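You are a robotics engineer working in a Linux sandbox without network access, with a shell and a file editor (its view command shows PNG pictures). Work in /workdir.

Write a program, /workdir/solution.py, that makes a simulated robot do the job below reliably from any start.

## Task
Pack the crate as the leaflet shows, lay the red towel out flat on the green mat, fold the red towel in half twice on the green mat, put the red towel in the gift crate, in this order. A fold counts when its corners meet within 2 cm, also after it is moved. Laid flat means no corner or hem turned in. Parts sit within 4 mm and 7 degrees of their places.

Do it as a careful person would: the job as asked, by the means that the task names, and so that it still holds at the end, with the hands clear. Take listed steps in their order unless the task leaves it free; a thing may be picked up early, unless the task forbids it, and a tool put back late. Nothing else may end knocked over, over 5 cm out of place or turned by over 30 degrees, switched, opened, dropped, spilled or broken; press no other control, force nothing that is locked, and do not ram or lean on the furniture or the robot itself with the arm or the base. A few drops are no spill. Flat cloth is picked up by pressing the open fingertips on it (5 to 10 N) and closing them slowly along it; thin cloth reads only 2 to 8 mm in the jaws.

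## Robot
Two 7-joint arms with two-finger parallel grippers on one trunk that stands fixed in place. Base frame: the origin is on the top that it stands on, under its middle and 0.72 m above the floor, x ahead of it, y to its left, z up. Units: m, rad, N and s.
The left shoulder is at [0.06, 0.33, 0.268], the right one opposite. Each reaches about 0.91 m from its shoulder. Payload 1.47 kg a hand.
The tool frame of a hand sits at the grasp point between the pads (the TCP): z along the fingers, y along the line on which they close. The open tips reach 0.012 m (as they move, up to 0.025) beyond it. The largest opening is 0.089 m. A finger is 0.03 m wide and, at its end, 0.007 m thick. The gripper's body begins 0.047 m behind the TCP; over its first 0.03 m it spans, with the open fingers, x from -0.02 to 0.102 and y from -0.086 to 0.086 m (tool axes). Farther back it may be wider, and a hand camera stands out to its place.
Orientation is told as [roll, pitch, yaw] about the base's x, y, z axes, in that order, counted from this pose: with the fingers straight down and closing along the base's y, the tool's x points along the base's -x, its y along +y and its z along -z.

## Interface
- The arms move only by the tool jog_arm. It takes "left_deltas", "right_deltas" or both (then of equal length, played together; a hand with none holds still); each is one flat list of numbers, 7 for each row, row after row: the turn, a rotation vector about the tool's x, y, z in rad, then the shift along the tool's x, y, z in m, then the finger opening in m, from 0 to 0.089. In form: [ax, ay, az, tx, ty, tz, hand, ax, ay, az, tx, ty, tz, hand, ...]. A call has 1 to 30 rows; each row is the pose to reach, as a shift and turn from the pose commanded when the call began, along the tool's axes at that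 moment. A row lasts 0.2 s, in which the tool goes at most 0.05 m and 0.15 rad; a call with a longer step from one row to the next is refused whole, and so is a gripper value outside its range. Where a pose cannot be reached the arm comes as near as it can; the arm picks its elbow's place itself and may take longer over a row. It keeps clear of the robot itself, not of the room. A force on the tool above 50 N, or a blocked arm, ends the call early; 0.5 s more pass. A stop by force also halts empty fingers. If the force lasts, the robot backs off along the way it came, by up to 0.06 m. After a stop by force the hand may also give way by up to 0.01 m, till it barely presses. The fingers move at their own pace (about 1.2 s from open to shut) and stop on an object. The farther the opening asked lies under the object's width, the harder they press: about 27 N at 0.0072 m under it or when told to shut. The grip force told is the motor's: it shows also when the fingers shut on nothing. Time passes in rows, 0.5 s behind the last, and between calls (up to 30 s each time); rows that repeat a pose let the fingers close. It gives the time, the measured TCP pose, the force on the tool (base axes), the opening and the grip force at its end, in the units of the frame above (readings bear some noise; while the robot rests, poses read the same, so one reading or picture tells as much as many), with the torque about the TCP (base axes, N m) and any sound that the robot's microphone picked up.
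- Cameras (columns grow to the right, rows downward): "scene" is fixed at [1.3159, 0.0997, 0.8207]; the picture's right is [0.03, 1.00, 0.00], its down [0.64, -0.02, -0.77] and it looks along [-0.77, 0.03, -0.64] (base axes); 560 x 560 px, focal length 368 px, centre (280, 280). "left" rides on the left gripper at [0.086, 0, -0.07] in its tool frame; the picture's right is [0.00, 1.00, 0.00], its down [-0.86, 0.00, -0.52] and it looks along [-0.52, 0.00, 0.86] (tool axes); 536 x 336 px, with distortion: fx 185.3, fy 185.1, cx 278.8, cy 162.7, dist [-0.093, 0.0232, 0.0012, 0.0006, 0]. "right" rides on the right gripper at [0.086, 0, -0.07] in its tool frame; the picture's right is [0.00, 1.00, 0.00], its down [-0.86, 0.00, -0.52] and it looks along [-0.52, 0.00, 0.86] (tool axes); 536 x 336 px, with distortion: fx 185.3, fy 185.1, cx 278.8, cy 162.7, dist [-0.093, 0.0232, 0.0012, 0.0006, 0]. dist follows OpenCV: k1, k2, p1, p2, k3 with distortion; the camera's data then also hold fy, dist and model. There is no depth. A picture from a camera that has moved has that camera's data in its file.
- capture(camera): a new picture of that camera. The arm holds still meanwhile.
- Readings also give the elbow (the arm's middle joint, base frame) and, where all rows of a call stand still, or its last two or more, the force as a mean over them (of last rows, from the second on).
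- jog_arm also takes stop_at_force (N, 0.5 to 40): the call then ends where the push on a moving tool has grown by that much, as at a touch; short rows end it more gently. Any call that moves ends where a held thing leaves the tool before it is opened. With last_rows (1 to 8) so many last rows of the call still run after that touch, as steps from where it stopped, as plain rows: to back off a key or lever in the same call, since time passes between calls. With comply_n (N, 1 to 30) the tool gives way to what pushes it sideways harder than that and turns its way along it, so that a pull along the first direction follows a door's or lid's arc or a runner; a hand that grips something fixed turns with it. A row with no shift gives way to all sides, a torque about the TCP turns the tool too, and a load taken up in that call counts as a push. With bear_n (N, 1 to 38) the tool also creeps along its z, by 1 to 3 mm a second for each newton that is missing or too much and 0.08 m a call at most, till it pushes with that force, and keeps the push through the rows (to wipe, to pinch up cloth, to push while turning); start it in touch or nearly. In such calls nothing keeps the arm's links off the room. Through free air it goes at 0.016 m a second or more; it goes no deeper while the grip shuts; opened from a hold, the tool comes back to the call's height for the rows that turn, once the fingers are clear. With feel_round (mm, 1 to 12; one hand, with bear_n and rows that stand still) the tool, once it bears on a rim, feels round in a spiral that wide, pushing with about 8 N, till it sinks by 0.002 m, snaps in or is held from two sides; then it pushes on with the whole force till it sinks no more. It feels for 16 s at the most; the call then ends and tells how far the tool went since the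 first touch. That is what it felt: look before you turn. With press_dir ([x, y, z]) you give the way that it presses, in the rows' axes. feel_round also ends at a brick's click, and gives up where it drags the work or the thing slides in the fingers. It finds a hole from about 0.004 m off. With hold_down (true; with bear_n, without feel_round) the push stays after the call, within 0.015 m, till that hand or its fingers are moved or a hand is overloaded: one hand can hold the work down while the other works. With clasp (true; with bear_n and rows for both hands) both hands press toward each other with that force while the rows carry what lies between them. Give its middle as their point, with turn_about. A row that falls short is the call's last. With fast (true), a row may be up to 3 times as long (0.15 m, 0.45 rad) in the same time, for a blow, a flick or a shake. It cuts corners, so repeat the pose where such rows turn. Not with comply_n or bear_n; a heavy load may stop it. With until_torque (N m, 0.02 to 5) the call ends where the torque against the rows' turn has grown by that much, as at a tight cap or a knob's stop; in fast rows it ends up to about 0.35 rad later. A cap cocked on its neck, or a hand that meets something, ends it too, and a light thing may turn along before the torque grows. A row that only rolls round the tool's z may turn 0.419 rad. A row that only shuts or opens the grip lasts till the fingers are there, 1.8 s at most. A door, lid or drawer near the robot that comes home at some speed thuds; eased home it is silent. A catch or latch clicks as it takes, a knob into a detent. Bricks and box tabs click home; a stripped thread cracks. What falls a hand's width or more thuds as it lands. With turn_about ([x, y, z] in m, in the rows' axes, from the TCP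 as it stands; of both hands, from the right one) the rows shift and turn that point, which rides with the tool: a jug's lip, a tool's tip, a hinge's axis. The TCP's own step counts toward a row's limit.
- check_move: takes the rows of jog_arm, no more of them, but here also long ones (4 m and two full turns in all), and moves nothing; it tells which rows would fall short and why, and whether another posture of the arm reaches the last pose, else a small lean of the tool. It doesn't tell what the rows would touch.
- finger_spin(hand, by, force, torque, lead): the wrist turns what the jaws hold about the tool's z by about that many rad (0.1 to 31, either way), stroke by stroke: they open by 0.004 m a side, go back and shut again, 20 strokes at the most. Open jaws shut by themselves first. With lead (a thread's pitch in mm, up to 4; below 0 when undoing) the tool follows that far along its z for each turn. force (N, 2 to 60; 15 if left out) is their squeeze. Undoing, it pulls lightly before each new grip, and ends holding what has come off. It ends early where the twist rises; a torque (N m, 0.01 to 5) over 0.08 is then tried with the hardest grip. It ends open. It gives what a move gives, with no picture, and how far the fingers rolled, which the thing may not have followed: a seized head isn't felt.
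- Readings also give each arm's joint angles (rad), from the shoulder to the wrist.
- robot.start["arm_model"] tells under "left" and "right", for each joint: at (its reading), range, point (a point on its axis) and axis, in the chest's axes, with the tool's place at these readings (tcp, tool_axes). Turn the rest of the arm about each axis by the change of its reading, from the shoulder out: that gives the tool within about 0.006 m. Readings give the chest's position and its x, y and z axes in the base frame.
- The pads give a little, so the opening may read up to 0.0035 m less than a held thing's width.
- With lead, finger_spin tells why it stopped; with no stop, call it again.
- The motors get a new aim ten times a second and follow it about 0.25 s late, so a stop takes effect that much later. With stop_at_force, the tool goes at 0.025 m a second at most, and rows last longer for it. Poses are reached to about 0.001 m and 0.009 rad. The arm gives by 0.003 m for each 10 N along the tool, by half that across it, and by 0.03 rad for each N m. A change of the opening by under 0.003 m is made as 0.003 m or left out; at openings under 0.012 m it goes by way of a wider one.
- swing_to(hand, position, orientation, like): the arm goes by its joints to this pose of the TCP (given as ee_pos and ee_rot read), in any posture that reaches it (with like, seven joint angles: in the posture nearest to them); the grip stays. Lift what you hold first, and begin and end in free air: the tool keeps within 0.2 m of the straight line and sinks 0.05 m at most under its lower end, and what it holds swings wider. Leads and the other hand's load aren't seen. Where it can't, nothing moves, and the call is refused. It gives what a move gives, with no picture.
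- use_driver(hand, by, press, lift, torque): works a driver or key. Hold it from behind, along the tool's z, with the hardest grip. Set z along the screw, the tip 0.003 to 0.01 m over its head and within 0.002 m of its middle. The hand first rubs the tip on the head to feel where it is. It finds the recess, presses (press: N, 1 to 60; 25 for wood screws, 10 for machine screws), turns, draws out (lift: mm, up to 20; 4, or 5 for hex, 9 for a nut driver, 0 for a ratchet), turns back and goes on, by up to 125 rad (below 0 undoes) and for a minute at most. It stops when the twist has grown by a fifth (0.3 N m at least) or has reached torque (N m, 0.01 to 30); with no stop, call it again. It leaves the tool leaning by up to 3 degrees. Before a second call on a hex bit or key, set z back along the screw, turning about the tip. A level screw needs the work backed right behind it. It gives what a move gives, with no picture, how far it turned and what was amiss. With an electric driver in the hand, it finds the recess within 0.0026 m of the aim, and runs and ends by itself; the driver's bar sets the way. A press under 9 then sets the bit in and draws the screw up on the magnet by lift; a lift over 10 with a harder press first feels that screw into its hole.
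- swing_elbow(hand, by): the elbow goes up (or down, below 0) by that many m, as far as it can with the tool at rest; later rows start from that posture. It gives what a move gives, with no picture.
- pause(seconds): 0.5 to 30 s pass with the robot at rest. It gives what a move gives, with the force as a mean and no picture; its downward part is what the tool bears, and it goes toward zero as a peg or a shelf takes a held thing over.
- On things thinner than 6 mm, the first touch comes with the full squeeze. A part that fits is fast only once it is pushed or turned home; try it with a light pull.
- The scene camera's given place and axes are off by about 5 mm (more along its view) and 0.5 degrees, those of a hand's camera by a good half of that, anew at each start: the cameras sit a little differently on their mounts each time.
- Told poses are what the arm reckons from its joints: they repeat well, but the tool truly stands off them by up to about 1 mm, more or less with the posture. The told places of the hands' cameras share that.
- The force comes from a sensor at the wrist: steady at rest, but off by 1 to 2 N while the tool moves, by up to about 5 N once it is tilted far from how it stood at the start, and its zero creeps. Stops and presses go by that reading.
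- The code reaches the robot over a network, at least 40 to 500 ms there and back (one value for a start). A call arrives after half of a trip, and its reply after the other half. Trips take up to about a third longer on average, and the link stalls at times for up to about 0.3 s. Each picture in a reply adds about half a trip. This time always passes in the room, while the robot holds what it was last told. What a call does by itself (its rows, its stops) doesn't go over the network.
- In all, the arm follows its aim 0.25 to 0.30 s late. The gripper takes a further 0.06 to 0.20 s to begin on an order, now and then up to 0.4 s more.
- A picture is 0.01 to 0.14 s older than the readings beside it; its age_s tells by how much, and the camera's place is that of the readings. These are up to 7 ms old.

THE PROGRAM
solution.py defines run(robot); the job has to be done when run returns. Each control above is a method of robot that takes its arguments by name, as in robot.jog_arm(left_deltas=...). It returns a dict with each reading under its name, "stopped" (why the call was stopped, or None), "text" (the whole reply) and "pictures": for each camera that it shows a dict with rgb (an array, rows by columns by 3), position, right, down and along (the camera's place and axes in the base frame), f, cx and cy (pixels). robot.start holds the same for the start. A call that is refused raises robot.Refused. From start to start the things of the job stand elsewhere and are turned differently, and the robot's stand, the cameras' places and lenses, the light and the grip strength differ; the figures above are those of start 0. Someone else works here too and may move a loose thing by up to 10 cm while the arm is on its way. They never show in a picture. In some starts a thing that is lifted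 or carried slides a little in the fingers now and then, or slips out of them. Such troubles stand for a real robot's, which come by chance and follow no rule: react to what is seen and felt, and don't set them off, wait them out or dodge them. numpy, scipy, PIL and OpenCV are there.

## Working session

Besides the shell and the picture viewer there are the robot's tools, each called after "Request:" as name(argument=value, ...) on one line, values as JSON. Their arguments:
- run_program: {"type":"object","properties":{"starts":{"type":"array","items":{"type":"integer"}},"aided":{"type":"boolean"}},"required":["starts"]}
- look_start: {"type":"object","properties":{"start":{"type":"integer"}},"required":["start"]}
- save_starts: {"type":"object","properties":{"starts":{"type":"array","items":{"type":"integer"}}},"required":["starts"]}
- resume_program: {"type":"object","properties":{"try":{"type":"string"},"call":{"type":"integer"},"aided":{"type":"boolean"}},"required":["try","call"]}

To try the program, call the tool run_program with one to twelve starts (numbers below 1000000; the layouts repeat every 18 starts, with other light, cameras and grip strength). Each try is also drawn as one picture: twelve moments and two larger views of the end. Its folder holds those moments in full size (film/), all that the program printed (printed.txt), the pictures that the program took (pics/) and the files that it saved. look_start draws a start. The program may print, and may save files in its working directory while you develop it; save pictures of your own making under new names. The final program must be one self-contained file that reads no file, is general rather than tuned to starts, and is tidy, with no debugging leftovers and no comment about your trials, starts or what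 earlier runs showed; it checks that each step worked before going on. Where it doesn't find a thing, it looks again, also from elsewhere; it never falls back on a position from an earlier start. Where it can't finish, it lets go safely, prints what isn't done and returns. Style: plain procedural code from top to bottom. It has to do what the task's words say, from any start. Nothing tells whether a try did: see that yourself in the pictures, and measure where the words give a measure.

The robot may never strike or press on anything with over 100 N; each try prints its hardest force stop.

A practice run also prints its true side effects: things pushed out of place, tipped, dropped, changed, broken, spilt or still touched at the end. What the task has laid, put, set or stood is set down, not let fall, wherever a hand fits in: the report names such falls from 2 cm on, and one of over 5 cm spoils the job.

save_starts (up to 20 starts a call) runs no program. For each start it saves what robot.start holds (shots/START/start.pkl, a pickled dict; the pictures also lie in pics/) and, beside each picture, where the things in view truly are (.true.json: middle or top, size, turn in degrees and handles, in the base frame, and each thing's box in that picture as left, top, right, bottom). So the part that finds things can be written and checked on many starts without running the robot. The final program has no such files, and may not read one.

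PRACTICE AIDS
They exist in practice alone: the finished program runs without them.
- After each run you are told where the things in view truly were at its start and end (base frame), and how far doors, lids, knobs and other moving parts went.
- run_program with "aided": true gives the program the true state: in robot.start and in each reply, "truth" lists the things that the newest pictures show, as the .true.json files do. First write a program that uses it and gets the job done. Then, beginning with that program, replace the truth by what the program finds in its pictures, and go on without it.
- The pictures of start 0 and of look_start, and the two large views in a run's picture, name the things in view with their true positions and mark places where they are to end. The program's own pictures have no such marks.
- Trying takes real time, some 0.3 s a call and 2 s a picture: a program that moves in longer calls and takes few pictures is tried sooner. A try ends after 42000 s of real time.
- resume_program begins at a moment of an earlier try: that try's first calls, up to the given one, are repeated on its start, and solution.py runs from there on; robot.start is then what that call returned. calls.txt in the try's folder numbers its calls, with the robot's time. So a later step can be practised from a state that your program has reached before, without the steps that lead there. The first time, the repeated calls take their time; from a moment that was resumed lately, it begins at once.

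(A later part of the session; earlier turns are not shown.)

```bash
cd /workdir; sed -n '331,$p' src/e_towel.py; cat src/f_fold.py
```

```text
    across = np.cross(UP, unit(at_height(top - eye, 0)))
    plane = (top + np.arange(-0.2, 0.2, MAP_CELL)[:, None] * across
             - np.arange(0, 0.65, MAP_CELL)[:, None, None] * UP)
    cloth = cloth_on(picture, plane)
    if cloth.sum() < 200 or plane[cloth][:, 2].max() < eye[2] - 0.05:
        return []
    apart = np.linalg.norm(plane - top, axis=-1) * cloth
    tips = (apart == ndimage.maximum_filter(apart, 11)) & (apart > apart.max() - 0.05)
    return list(plane[tips][np.argsort(-apart[tips])])


def matched_point(pictures, seen):
    """Moves a point along the last picture's line of sight to where all show the same pattern round it."""
    eye = camera(pictures[-1])[0]
    offsets = grid((0, 0), 0.04, MAP_CELL).reshape(-1, 3)
    patch = seen + offsets[:, :1] * np.cross(UP, unit(seen - eye)) + offsets[:, 1:2] * UP
    scales = np.arange(0.45, 1.55, 0.01)
    patches = eye + scales[:, None, None] * (patch - eye)
    reds = [sample(cv2.GaussianBlur(coloured(picture, "red") * 1.0, (0, 0), 2.5), project(picture, patches))
            for picture in pictures]
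    weights = np.exp(-(offsets ** 2).sum(1) / (2 * 0.016 ** 2))
    unlike = sum((red - reds[-1]) ** 2 @ weights for red in reds[:-1])
    return eye + scales[np.argmin(unlike)] * (seen - eye)


def lowest_corner():
    """Lowers the hanging towel till its end is in front of the right hand, and finds that corner."""
    ahead, aside = along(pointing("right")), along(pointing("right") + np.pi / 2)
    view = at_height(state["hanging"], HANGING_END) - 0.17 * ahead
    travel("right", view, level_hand("right"), 0.0, OPEN)
    for _ in range(4):
        tips = hanging_tips(look("right"), pose("left")[0])
        down = min(tips[0][2] - HANGING_END if tips else 0.12, aim("left")[0][2] - HANGING_END - 0.2)
        if down < 0.025:
            break
        carry({"left": (aim("left")[0] - down * UP, aim("left")[1])}, step=0.015)
    top, pictures = pose("left")[0], []
    for side in (-0.05, 0.05, 0.0):
        move("right", view + side * aside)
        pictures.append(look("right"))
    tips = hanging_tips(pictures[-1], top)
    if not tips:
        raise Trouble("the towel does not hang from the hand")
    return max((matched_point(pictures, tip) for tip in tips), key=lambda tip: norm(tip - top))


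def take_lowest():
    """Takes the lowest corner of the towel that the left hand holds up; gives the length between."""
    for _ in range(3):
        state["now"] = state["robot"].pause(seconds=2.0)
        tip = lowest_corner()
        length = norm(pose("left")[0] - tip)
        note("lowest", mm(tip), length, corners())
        if length < 0.28:
            raise Trouble("the towel hangs in a bunch")
        grip = tip + 0.012 * UP
        lean = np.interp(grip[2], [0.33, 0.41, 0.5], [1.1, 1.4, 1.6])     # keeps the wrist above the leaflet
        before = grip - 0.09 * along(pointing("right"))
        move("right", before, level_hand("right", lean))
        move("right", grip, step=0.02)
        shut_on_cloth("right")
        if holds_cloth("right"):
            return length
        move("right", before, width=OPEN)
    raise Trouble("the hanging corner was missed")


def pinch_corner(hand, tip, inward):
    """Takes a corner by its two hems. The left camera looks away from its base, the right one at the cloth."""
    facing = inward * np.sign(inward @ (tip - SHOULDER[hand])) if hand == "left" else inward
    pinch(hand, tip + TIP_DEPTH * inward, facing, 0.075, above=0.07)


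def times_tried(place):
    return sum(norm((place - tried)[:2]) < 0.015 for tried in state["tried"])


def take_free_corner(cells, cloth, picture):
    """The left hand takes the point of the outline that is most like a corner lying alone on the mat."""
    pictures, middle = [picture, towel_map(0.12)[2]], cells[cloth].mean(0)

    def doubt(corner):
        tip, inward, misfit = corner
        return (height_at(tip + 0.012 * inward, pictures) + 0.07 * misfit - 0.1 * norm(tip - middle)
                + 0.01 * times_tried(tip))

    free = [corner for corner in right_angles(cells, cloth) if can_pinch("left", corner[0] + TIP_DEPTH * corner[1])]
    if not free:
        nearest = min(cells[cv2.erode(cloth.astype(np.uint8), disc(5)) > 0], key=lambda cell: norm(cell - on_mat(0, 0.05)))
        free = [(nearest, unit(middle - on_mat(0, 0.05)), 1.0)]
    tip, inward, _ = min(free, key=doubt)
    state["tried"].append(tip)
    pinch_corner("left", tip, inward)


def lay_down(right, direction, length, drop, last=0.0):
    """Trails the towel, which hangs down by drop, toward the robot, till right is only last away."""
    back = np.cross(direction, UP)
    for far, z, step in ((drop, drop + 0.1, 0.03), (drop, drop, 0.02), (last + 0.05, last + 0.065, 0.02),
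                         (last, 0.038, 0.012)):
        hold_out(at_height(right + far * back, z), direction, length, step)
    note("laid", corners())


def lay_by_diagonal(view):
    """Hangs the towel up by a corner, takes the lowest one too, and lays it down doubled between them.

    The right hand keeps its corner.
    """
    slant = way(0.64, 0.77)
    take_free_corner(*view)
    travel("left", at_height(state["hanging"], 0.87), level_hand("left", 1.55), 0.5)
    length = take_lowest()
    hold_out(on_mat(-0.28, -0.07, 0.38), slant, max(length - 0.07, 0.25), facings=(-slant, slant))
    lay_down(on_mat(-0.125, -0.22), slant, tighten() - 0.022, 0.22)
    let_go(["left"], 0.05)
    back_off("left")


def arms_clear(right, left):
    """Whether the right hand gets to its place without coming under the left arm."""
    arm = at_height(left - SHOULDER["left"], 0)
    out = at_height(right - SHOULDER["left"], 0)
    return norm(out - np.clip(out @ arm / (arm @ arm), 0, 1) * arm) > 0.15 and np.cross(out, arm)[2] > 0


def open_hem(cells, cloth, picture):
    """The ends, right and left, of the best long hem that no other layer covers, and the way across it."""
    flowers, corners_seen = flowers_on(cells, cloth, picture), right_angles(cells, cloth)
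    ends = {hand: [end for end in corners_seen if can_pinch(hand, end[0] + TIP_DEPTH * end[1])
                   and times_tried(end[0]) < 2] for hand in HANDS}
    if holds_cloth("right"):
        held = at_height(aim("right")[0], cells[0, 0, 2])
        ends["right"] = [end for end in ends["right"] if norm(end[0] - held) > 0.1] + [(held, way(0.3, 0.95), None)]
    best, least = None, 0.5
    for right, left in product(ends["right"], ends["left"]):
        length, hem = norm(left[0] - right[0]), unit(left[0] - right[0])
        if 0.29 < length < 0.41 and min(right[1] @ hem, -left[1] @ hem) > 0.3 and arms_clear(right[0], left[0]):
            across = np.cross(UP, hem) * np.sign(np.cross(hem, right[1] + left[1])[2])
            share = row_share(flowers, right[0], left[0], across)
            far = ((right[0] + left[0]) / 2 - on_mat(0, 0)) @ way(-0.5, 0.87)
            doubt = 0.7 * (1 - share) + left[2] + (right[2] or 0.13) + 1.5 * max(0, 0.375 - length) - 0.8 * far
            note("pair", mm(right[0]), mm(left[0]), round(share, 2), round(doubt, 2)) if share > 0.5 else 0
            if share > 0.65 and doubt < least:
                best, least = (right, left, across), doubt
    return best


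def lay_by_hem(right, left, across):
    """Hangs the towel up by a long hem and lays it down, which leaves the other long hem flat and free.

    Taken by such a flat hem, it is laid in its place on the mat; else askew, where both hands reach.
    """
    length, hem = norm(left[0] - right[0]), unit(left[0] - right[0])
    flat = length > TOWEL[0] - 0.016 and max(left[2], right[2] or 1.0) < 0.15 and abs(left[1] @ right[1]) < 0.4
    note("hem", mm(right[0]), mm(left[0]), flat)
    state["tried"] += [left[0]]
    if holds_cloth("right") and right[2]:
        let_go(["right"])
    for hand, (tip, inward, misfit), side in (("left", left, -1), ("right", right, 1)):
        if flat:
            pinch(hand, tip + 0.017 * side * hem + 0.014 * across, side * hem, 0.04)
        elif misfit:
            pinch_corner(hand, tip, inward)
    carry({hand: (at_height(aim(hand)[0], 0.2), aim(hand)[1]) for hand in HANDS})
    state["tried"] = []
    if flat:
        hold_out(on_mat(-0.19, -0.02, 0.36), way(0.93, 0.37), length - 0.048)
        length = tighten(0.005) - 0.001
        lay_down(on_mat(-0.008 - length / 2, -0.075), way(1, 0.03), length, 0.258)
    else:
        hold_out(on_mat(-0.2, -0.06, 0.43), way(0.75, 0.66), length - 0.05)
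        lay_down(on_mat(-0.1, -0.215), way(0.93, 0.37), tighten() - 0.01, 0.255, 0.09)
    let_go(width=0.05)
    back_off("left")
    stand_by("right")


def smooth_corner(hand, corner, inward, facing):
    """Strokes a corner's tip outward with the shut fingers and pats it down."""
    axes = reaching(hand, at_height(corner, 0.03), facing)
    lowest = 0.007 * abs(axes[2, 1]) + 0.015 * abs(axes[2, 0])

    def above(depth, gap):
        return at_height(corner + depth * inward, MAT_TOP + lowest + gap) - tip_length(0) * axes[:, 2]

    approach(hand, above(0.13, 0.06), axes, 0.0)
    move(hand, above(0.11, 0.005), step=0.015)
    move(hand, above(0.008, 0.004), step=0.01)
    descend(hand, above(0, -0.008)[2], 3.0, step=0.001)
    move(hand, aim(hand)[0] - 0.06 * axes[:, 2])
    note("smoothed", hand, mm(corner), corners())


def smooth_near_corners(cells, cloth):
    middle, axes, _ = frame_of(cells, cloth)
    far = np.percentile(cells[cloth] @ axes[1], 98.5) + 0.004
    for hand, side in (("left", 1), ("right", -1)):
        corner = middle + side * (TOWEL[0] / 2 - 0.008) * axes[0] + (far - TOWEL[1] - middle @ axes[1]) * axes[1]
        inward = unit(axes[1] - 0.3 * side * axes[0])
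        while norm((corner - SHOULDER[hand])[:2]) < 0.09:
            corner = corner + 0.002 * inward
        smooth_corner(hand, corner, inward, axes[1])
        back_off(hand)
    stand_by("right")


def corner_gaps(cells, cloth):
    """How much is missing from each corner of the towel's outline: near left, near right, far left, far right."""
    middle, axes, sides = frame_of(cells, cloth)
    gaps = []
    for signs in np.array([[1, -1], [-1, -1], [1, 1], [-1, 1]]):
        out = signs * ((cells[cloth] - middle) @ axes.T) - sides / 2
        out = out[(out > -0.06).all(1)]
        gaps.append((out.max(0).sum() - out.sum(1).max()) / 2 ** 0.5 if len(out) else 1.0)
    return np.array(gaps)


def spread_out(cells, cloth, short):
    """Whether the towel lies on the mat as a rectangle that lacks no more than short of its length and width."""
    middle, _, sides = frame_of(cells, cloth)
    full = cloth.sum() * MAP_CELL ** 2 / sides.prod()
    if full > 0.9: note("spread", mm(middle), sides, round(full, 3), corner_gaps(cells, cloth))
    extent = np.abs((cells[cloth] - on_mat(0, 0)) @ np.c_[way(1, 0), way(0, 1)]).max(0)
    return (sides > TOWEL - short).all() and full > 0.95 and (extent < np.array(MAT_SIZE) / 2 + 0.015).all()


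def lay_out():
    """Goes on spreading the towel till it lies flat; gives its map."""
    smoothed, troubled = 0, False
    for _ in range(ROUNDS):
        try:
            if troubled:
                put_down()
            troubled, held = False, holds_cloth("right")
            view = cells, cloth, _ = towel_map(0.03 if held else 0.0)
            if not held and spread_out(cells, cloth, np.array([0.02, 0.04])):
                if spread_out(cells, cloth, 0.018) and corner_gaps(cells, cloth).max() < 0.011:
                    return cells, cloth
                if smoothed < 2:
                    smoothed += 1
                    smooth_near_corners(cells, cloth)
                    continue
            smoothed, hem = 0, open_hem(*view)
            if hem:
                lay_by_hem(*hem)
            elif held:
                put_down()
            else:
                lay_by_diagonal(view)
        except Trouble as trouble:
            print("Once more:", trouble)
            note("TROUBLE", trouble, corners())
            troubled = True
    raise Trouble("the towel could not be laid flat")
# ---------------------------------------------------------------- folding it and putting it away

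STRIP = 0.008           # of the lower layer, which the first fold leaves bare


def drape(direction, end, forth, path):
    """Lifts the line that the hands hold, so that the two halves hang together, and trails them down.

    The hands turn till their line has that direction, and go forth to the end. Each step of the path
    gives the way that is left, the height, how each hand leans forth, and the speed.
    """
    held = {hand: aim(hand) for hand in HANDS}
    half = at_height(held["left"][0] - held["right"][0], 0) / 2
    twist = turn(wrap(heading(direction) - heading(half)) * UP)
    for number, (far, z, leans, step) in enumerate(path):
        carry({hand: (end - far * forth + z * UP + side * twist @ half,
                      turn(lean * np.cross(forth, UP)) @ twist @ held[hand][1])
               for hand, side, lean in zip(HANDS, (1, -1), leans)}, step)
        if number == 1:
            state["now"] = state["robot"].pause(seconds=1.5)
        note("drape", far, z, corners())
        if number in (1, 3): shot()
    let_go(width=0.028)
    stand_by("right")


def measure_fold(size, direction, aside):
    """The map and frame of the folded towel; too large an outline tells that its corners have not met."""
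    view = cells, cloth, _ = towel_map(aside)
    frame = middle, _, sides = frame_of(cells, cloth, direction)
    note("folded", mm(middle), sides - size, round(cloth.sum() * MAP_CELL ** 2 / sides.prod(), 3), spread())
    if np.abs(sides - size).max() > 0.02:
        raise Trouble("the corners of the fold do not meet")
    return view, frame


def hem_near(cells, cloth, place, out):
    """Where the towel ends on the line through a place."""
    beyond, aside = np.moveaxis((cells - place) @ np.c_[out, np.cross(UP, out)], -1, 0)
    band = (np.abs(aside) < 0.025) & (np.abs(beyond) < 0.016)
    return place + (cloth[band].mean() - 0.5) * 0.032 * out


def end_pattern(view, middle, axes, sides):
    """Where the flowers on top lie from the middle of the towel's far edge."""
    spots = (flowers_on(*view) - hem_near(*view[:2], middle + sides[0] / 2 * axes[0], axes[0])) @ axes.T
    return spots[(np.abs(spots - (-0.05, 0)) < (0.04, 0.06)).all(1)]


def draw_back(place, out, far):
    """Presses the open fingertips on the top layer and slides it that far against the way out."""
    approach("left", at_height(place, 0.06), reaching("left", at_height(place, 0.03), out), 0.08)
    touch_mat("left", tip_length(0.08))
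    start = aim("left")
    end = (start[0] - far * out, start[1])
    play({"left": [start] * 2 + line(start, end, 0.003) + [end] * 2}, bear_n=4.0)
    rise("left", 0.07)
    note("drawn", corners())


def fold_once(view):
    """Folds the long hems onto each other on the far side, with a narrow strip of the lower one bare."""
    middle, axes, sides = frame_of(*view[:2], way(0, 1))
    flat = end_pattern(view, middle, axes, sides)
    for hand, inward in zip(HANDS, (axes[1], -axes[1])):
        pinch(hand, middle - (sides[1] / 2 - 0.018) * inward, inward, 0.05)
    drape(way(1, 0.06), on_mat(-0.018, -0.035), way(0.06, -1), (
        (0.12, 0.14, (-0.3, -0.45), 0.03), (0.17, 0.19, (-0.5, -0.65), 0.03), (0.175, 0.16, (-0.5, -0.65), 0.03),
        (0.11, 0.115, (-0.3, -0.5), 0.015), (0.035, 0.04, (0.2, -0.2), 0.02), (0.0, 0.036, (0.4, -0.1), 0.006)))
    for _ in range(4):
        view, (middle, axes, sides) = measure_fold(TOWEL[::-1] / (2, 1), way(0, 1), 0.0)
        back, aside = (flat[:, None] - end_pattern(view, middle, axes, sides)).reshape(-1, 2).T
        strips = back[(np.abs(aside) < 0.008) & (np.abs(back - STRIP) < PITCH / 2)]
        note("strip", np.round(np.sort(strips) * 1e3, 1))
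        if len(strips) < 3:
            break
        lacking = STRIP - np.median(strips)
        if -0.004 < lacking < 0.0015:
            return middle, axes, sides
        draw_back(middle + 0.01 * axes[0], axes[0], 1.3 * lacking + np.copysign(0.002, lacking))
    raise Trouble("the long hems do not lie on each other")


def pinch_edge(hand, place, out, facing, span, depth, lean):
    """Pinches an edge with fingers that lean in over it, so that only their corners touch, at that depth."""
    gather(hand, place - (depth + 0.015 * np.cos(lean)) * out, facing, span, lean=-lean * out)


def pinch_open_edge(middle, axes, sides):
    """Fingers only pick up the layer that they touch, so they come down on the bare strip of the lower one."""
    out, lean = axes[0], 0.55
    hem = middle + sides[0] / 2 * out
    travel("left", at_height(hem, 0.1), tool_axes(heading(-out), -0.2 * out), 0.1, 0.06)
    cells = grid(hem, 0.05, MAP_CELL) + (MAT_TOP + 0.001) * UP
    seen = hem_near(cells, cloth_on(look("left"), cells), hem, out)
    note("hem", mm(hem), mm(seen))
    pinch_edge("left", seen, out, out, 0.045, 0.003, lean)
    rise("left", 0.07)
    note("tent", corners())
    picture = look("left")
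    under = np.median(sample(contrast(picture, "green"), project(picture, grid(seen - 0.02 * out, 0.004, MAP_CELL))))
    note("under", under)
    if not holds_cloth("left"):
        raise Trouble("the lower layer was not caught")


def fold_again(middle, axes, sides):
    """Folds the short hems onto each other, to the right."""
    pinch_open_edge(middle, axes, sides)
    pinch_edge("right", middle - sides[0] / 2 * axes[0], -axes[0], axes[0], 0.05, 0.005, 0.35)
    forth = way(0.95, -0.3)
    drape(way(0.3, 0.95), on_mat(0.01, 0.01), forth, (
        (0.13, 0.17, (0, 0), 0.03), (0.225, 0.25, (0, 0), 0.03), (0.23, 0.22, (0, 0), 0.03), (0.165, 0.17, (0, 0), 0.015),
        (0.035, 0.042, (-0.15, -0.15), 0.02), (0.0, 0.038, (-0.2, -0.2), 0.006)))
    return measure_fold(TOWEL / 2, forth, -0.1)[1]


def stow(middle, axes, sides):
    """Draws the folded towel by its last fold over the crate's wall, into the large compartment.

    Only the finger on the closed side moves in the pinch, which leaves the corners on the open side as they lie.
    """
    out, across = axes
    fold = middle + sides[0] / 2 * out
    travel("left", *viewpoint(at_height(fold, 0.17), heading(-out), 0.2), 0.1, OPEN)
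    cells = grid(fold, 0.05, MAP_CELL) + (MAT_TOP + 0.008) * UP
    fold = hem_near(cells, cloth_on(look("left"), cells), fold, out)
    pinch("left", fold - 0.015 * across - 0.002 * out, -out, 0.052, toward=across)
    note("held", corners(), spread())
    forth = -along(state["crate"][2])
    for far, aside, z, lean, step in ((0.39, 0.01, 0.06, -0.1, 0.015), (0.26, 0.02, 0.095, -0.3, 0.015),
                                      (0.15, 0.01, 0.095, -0.3, 0.012), (0.08, 0.005, 0.06, -0.1, 0.01),
                                      (0.03, 0.0, 0.042, 0.1, 0.008), (0.0, 0.0, 0.038, 0.1, 0.005)):
        place = shifted(state["crate"], 0.024 + far - HALF_WIDTH, (HALF_DEPTH + SIDE_GROOVES_Y) / 2 + aside)
        carry({"left": (at_height(place, z), tool_axes(heading(forth), -lean * forth))}, step)
        note(far, corners(), spread())
    let_go(["left"], 0.035)
    note("stowed", corners(), spread())
    travel("left", *viewpoint(at_height(place, 0.2) - 0.12 * forth, heading(way(0, -1)), 0.4), 0.1, OPEN); look("left")
```

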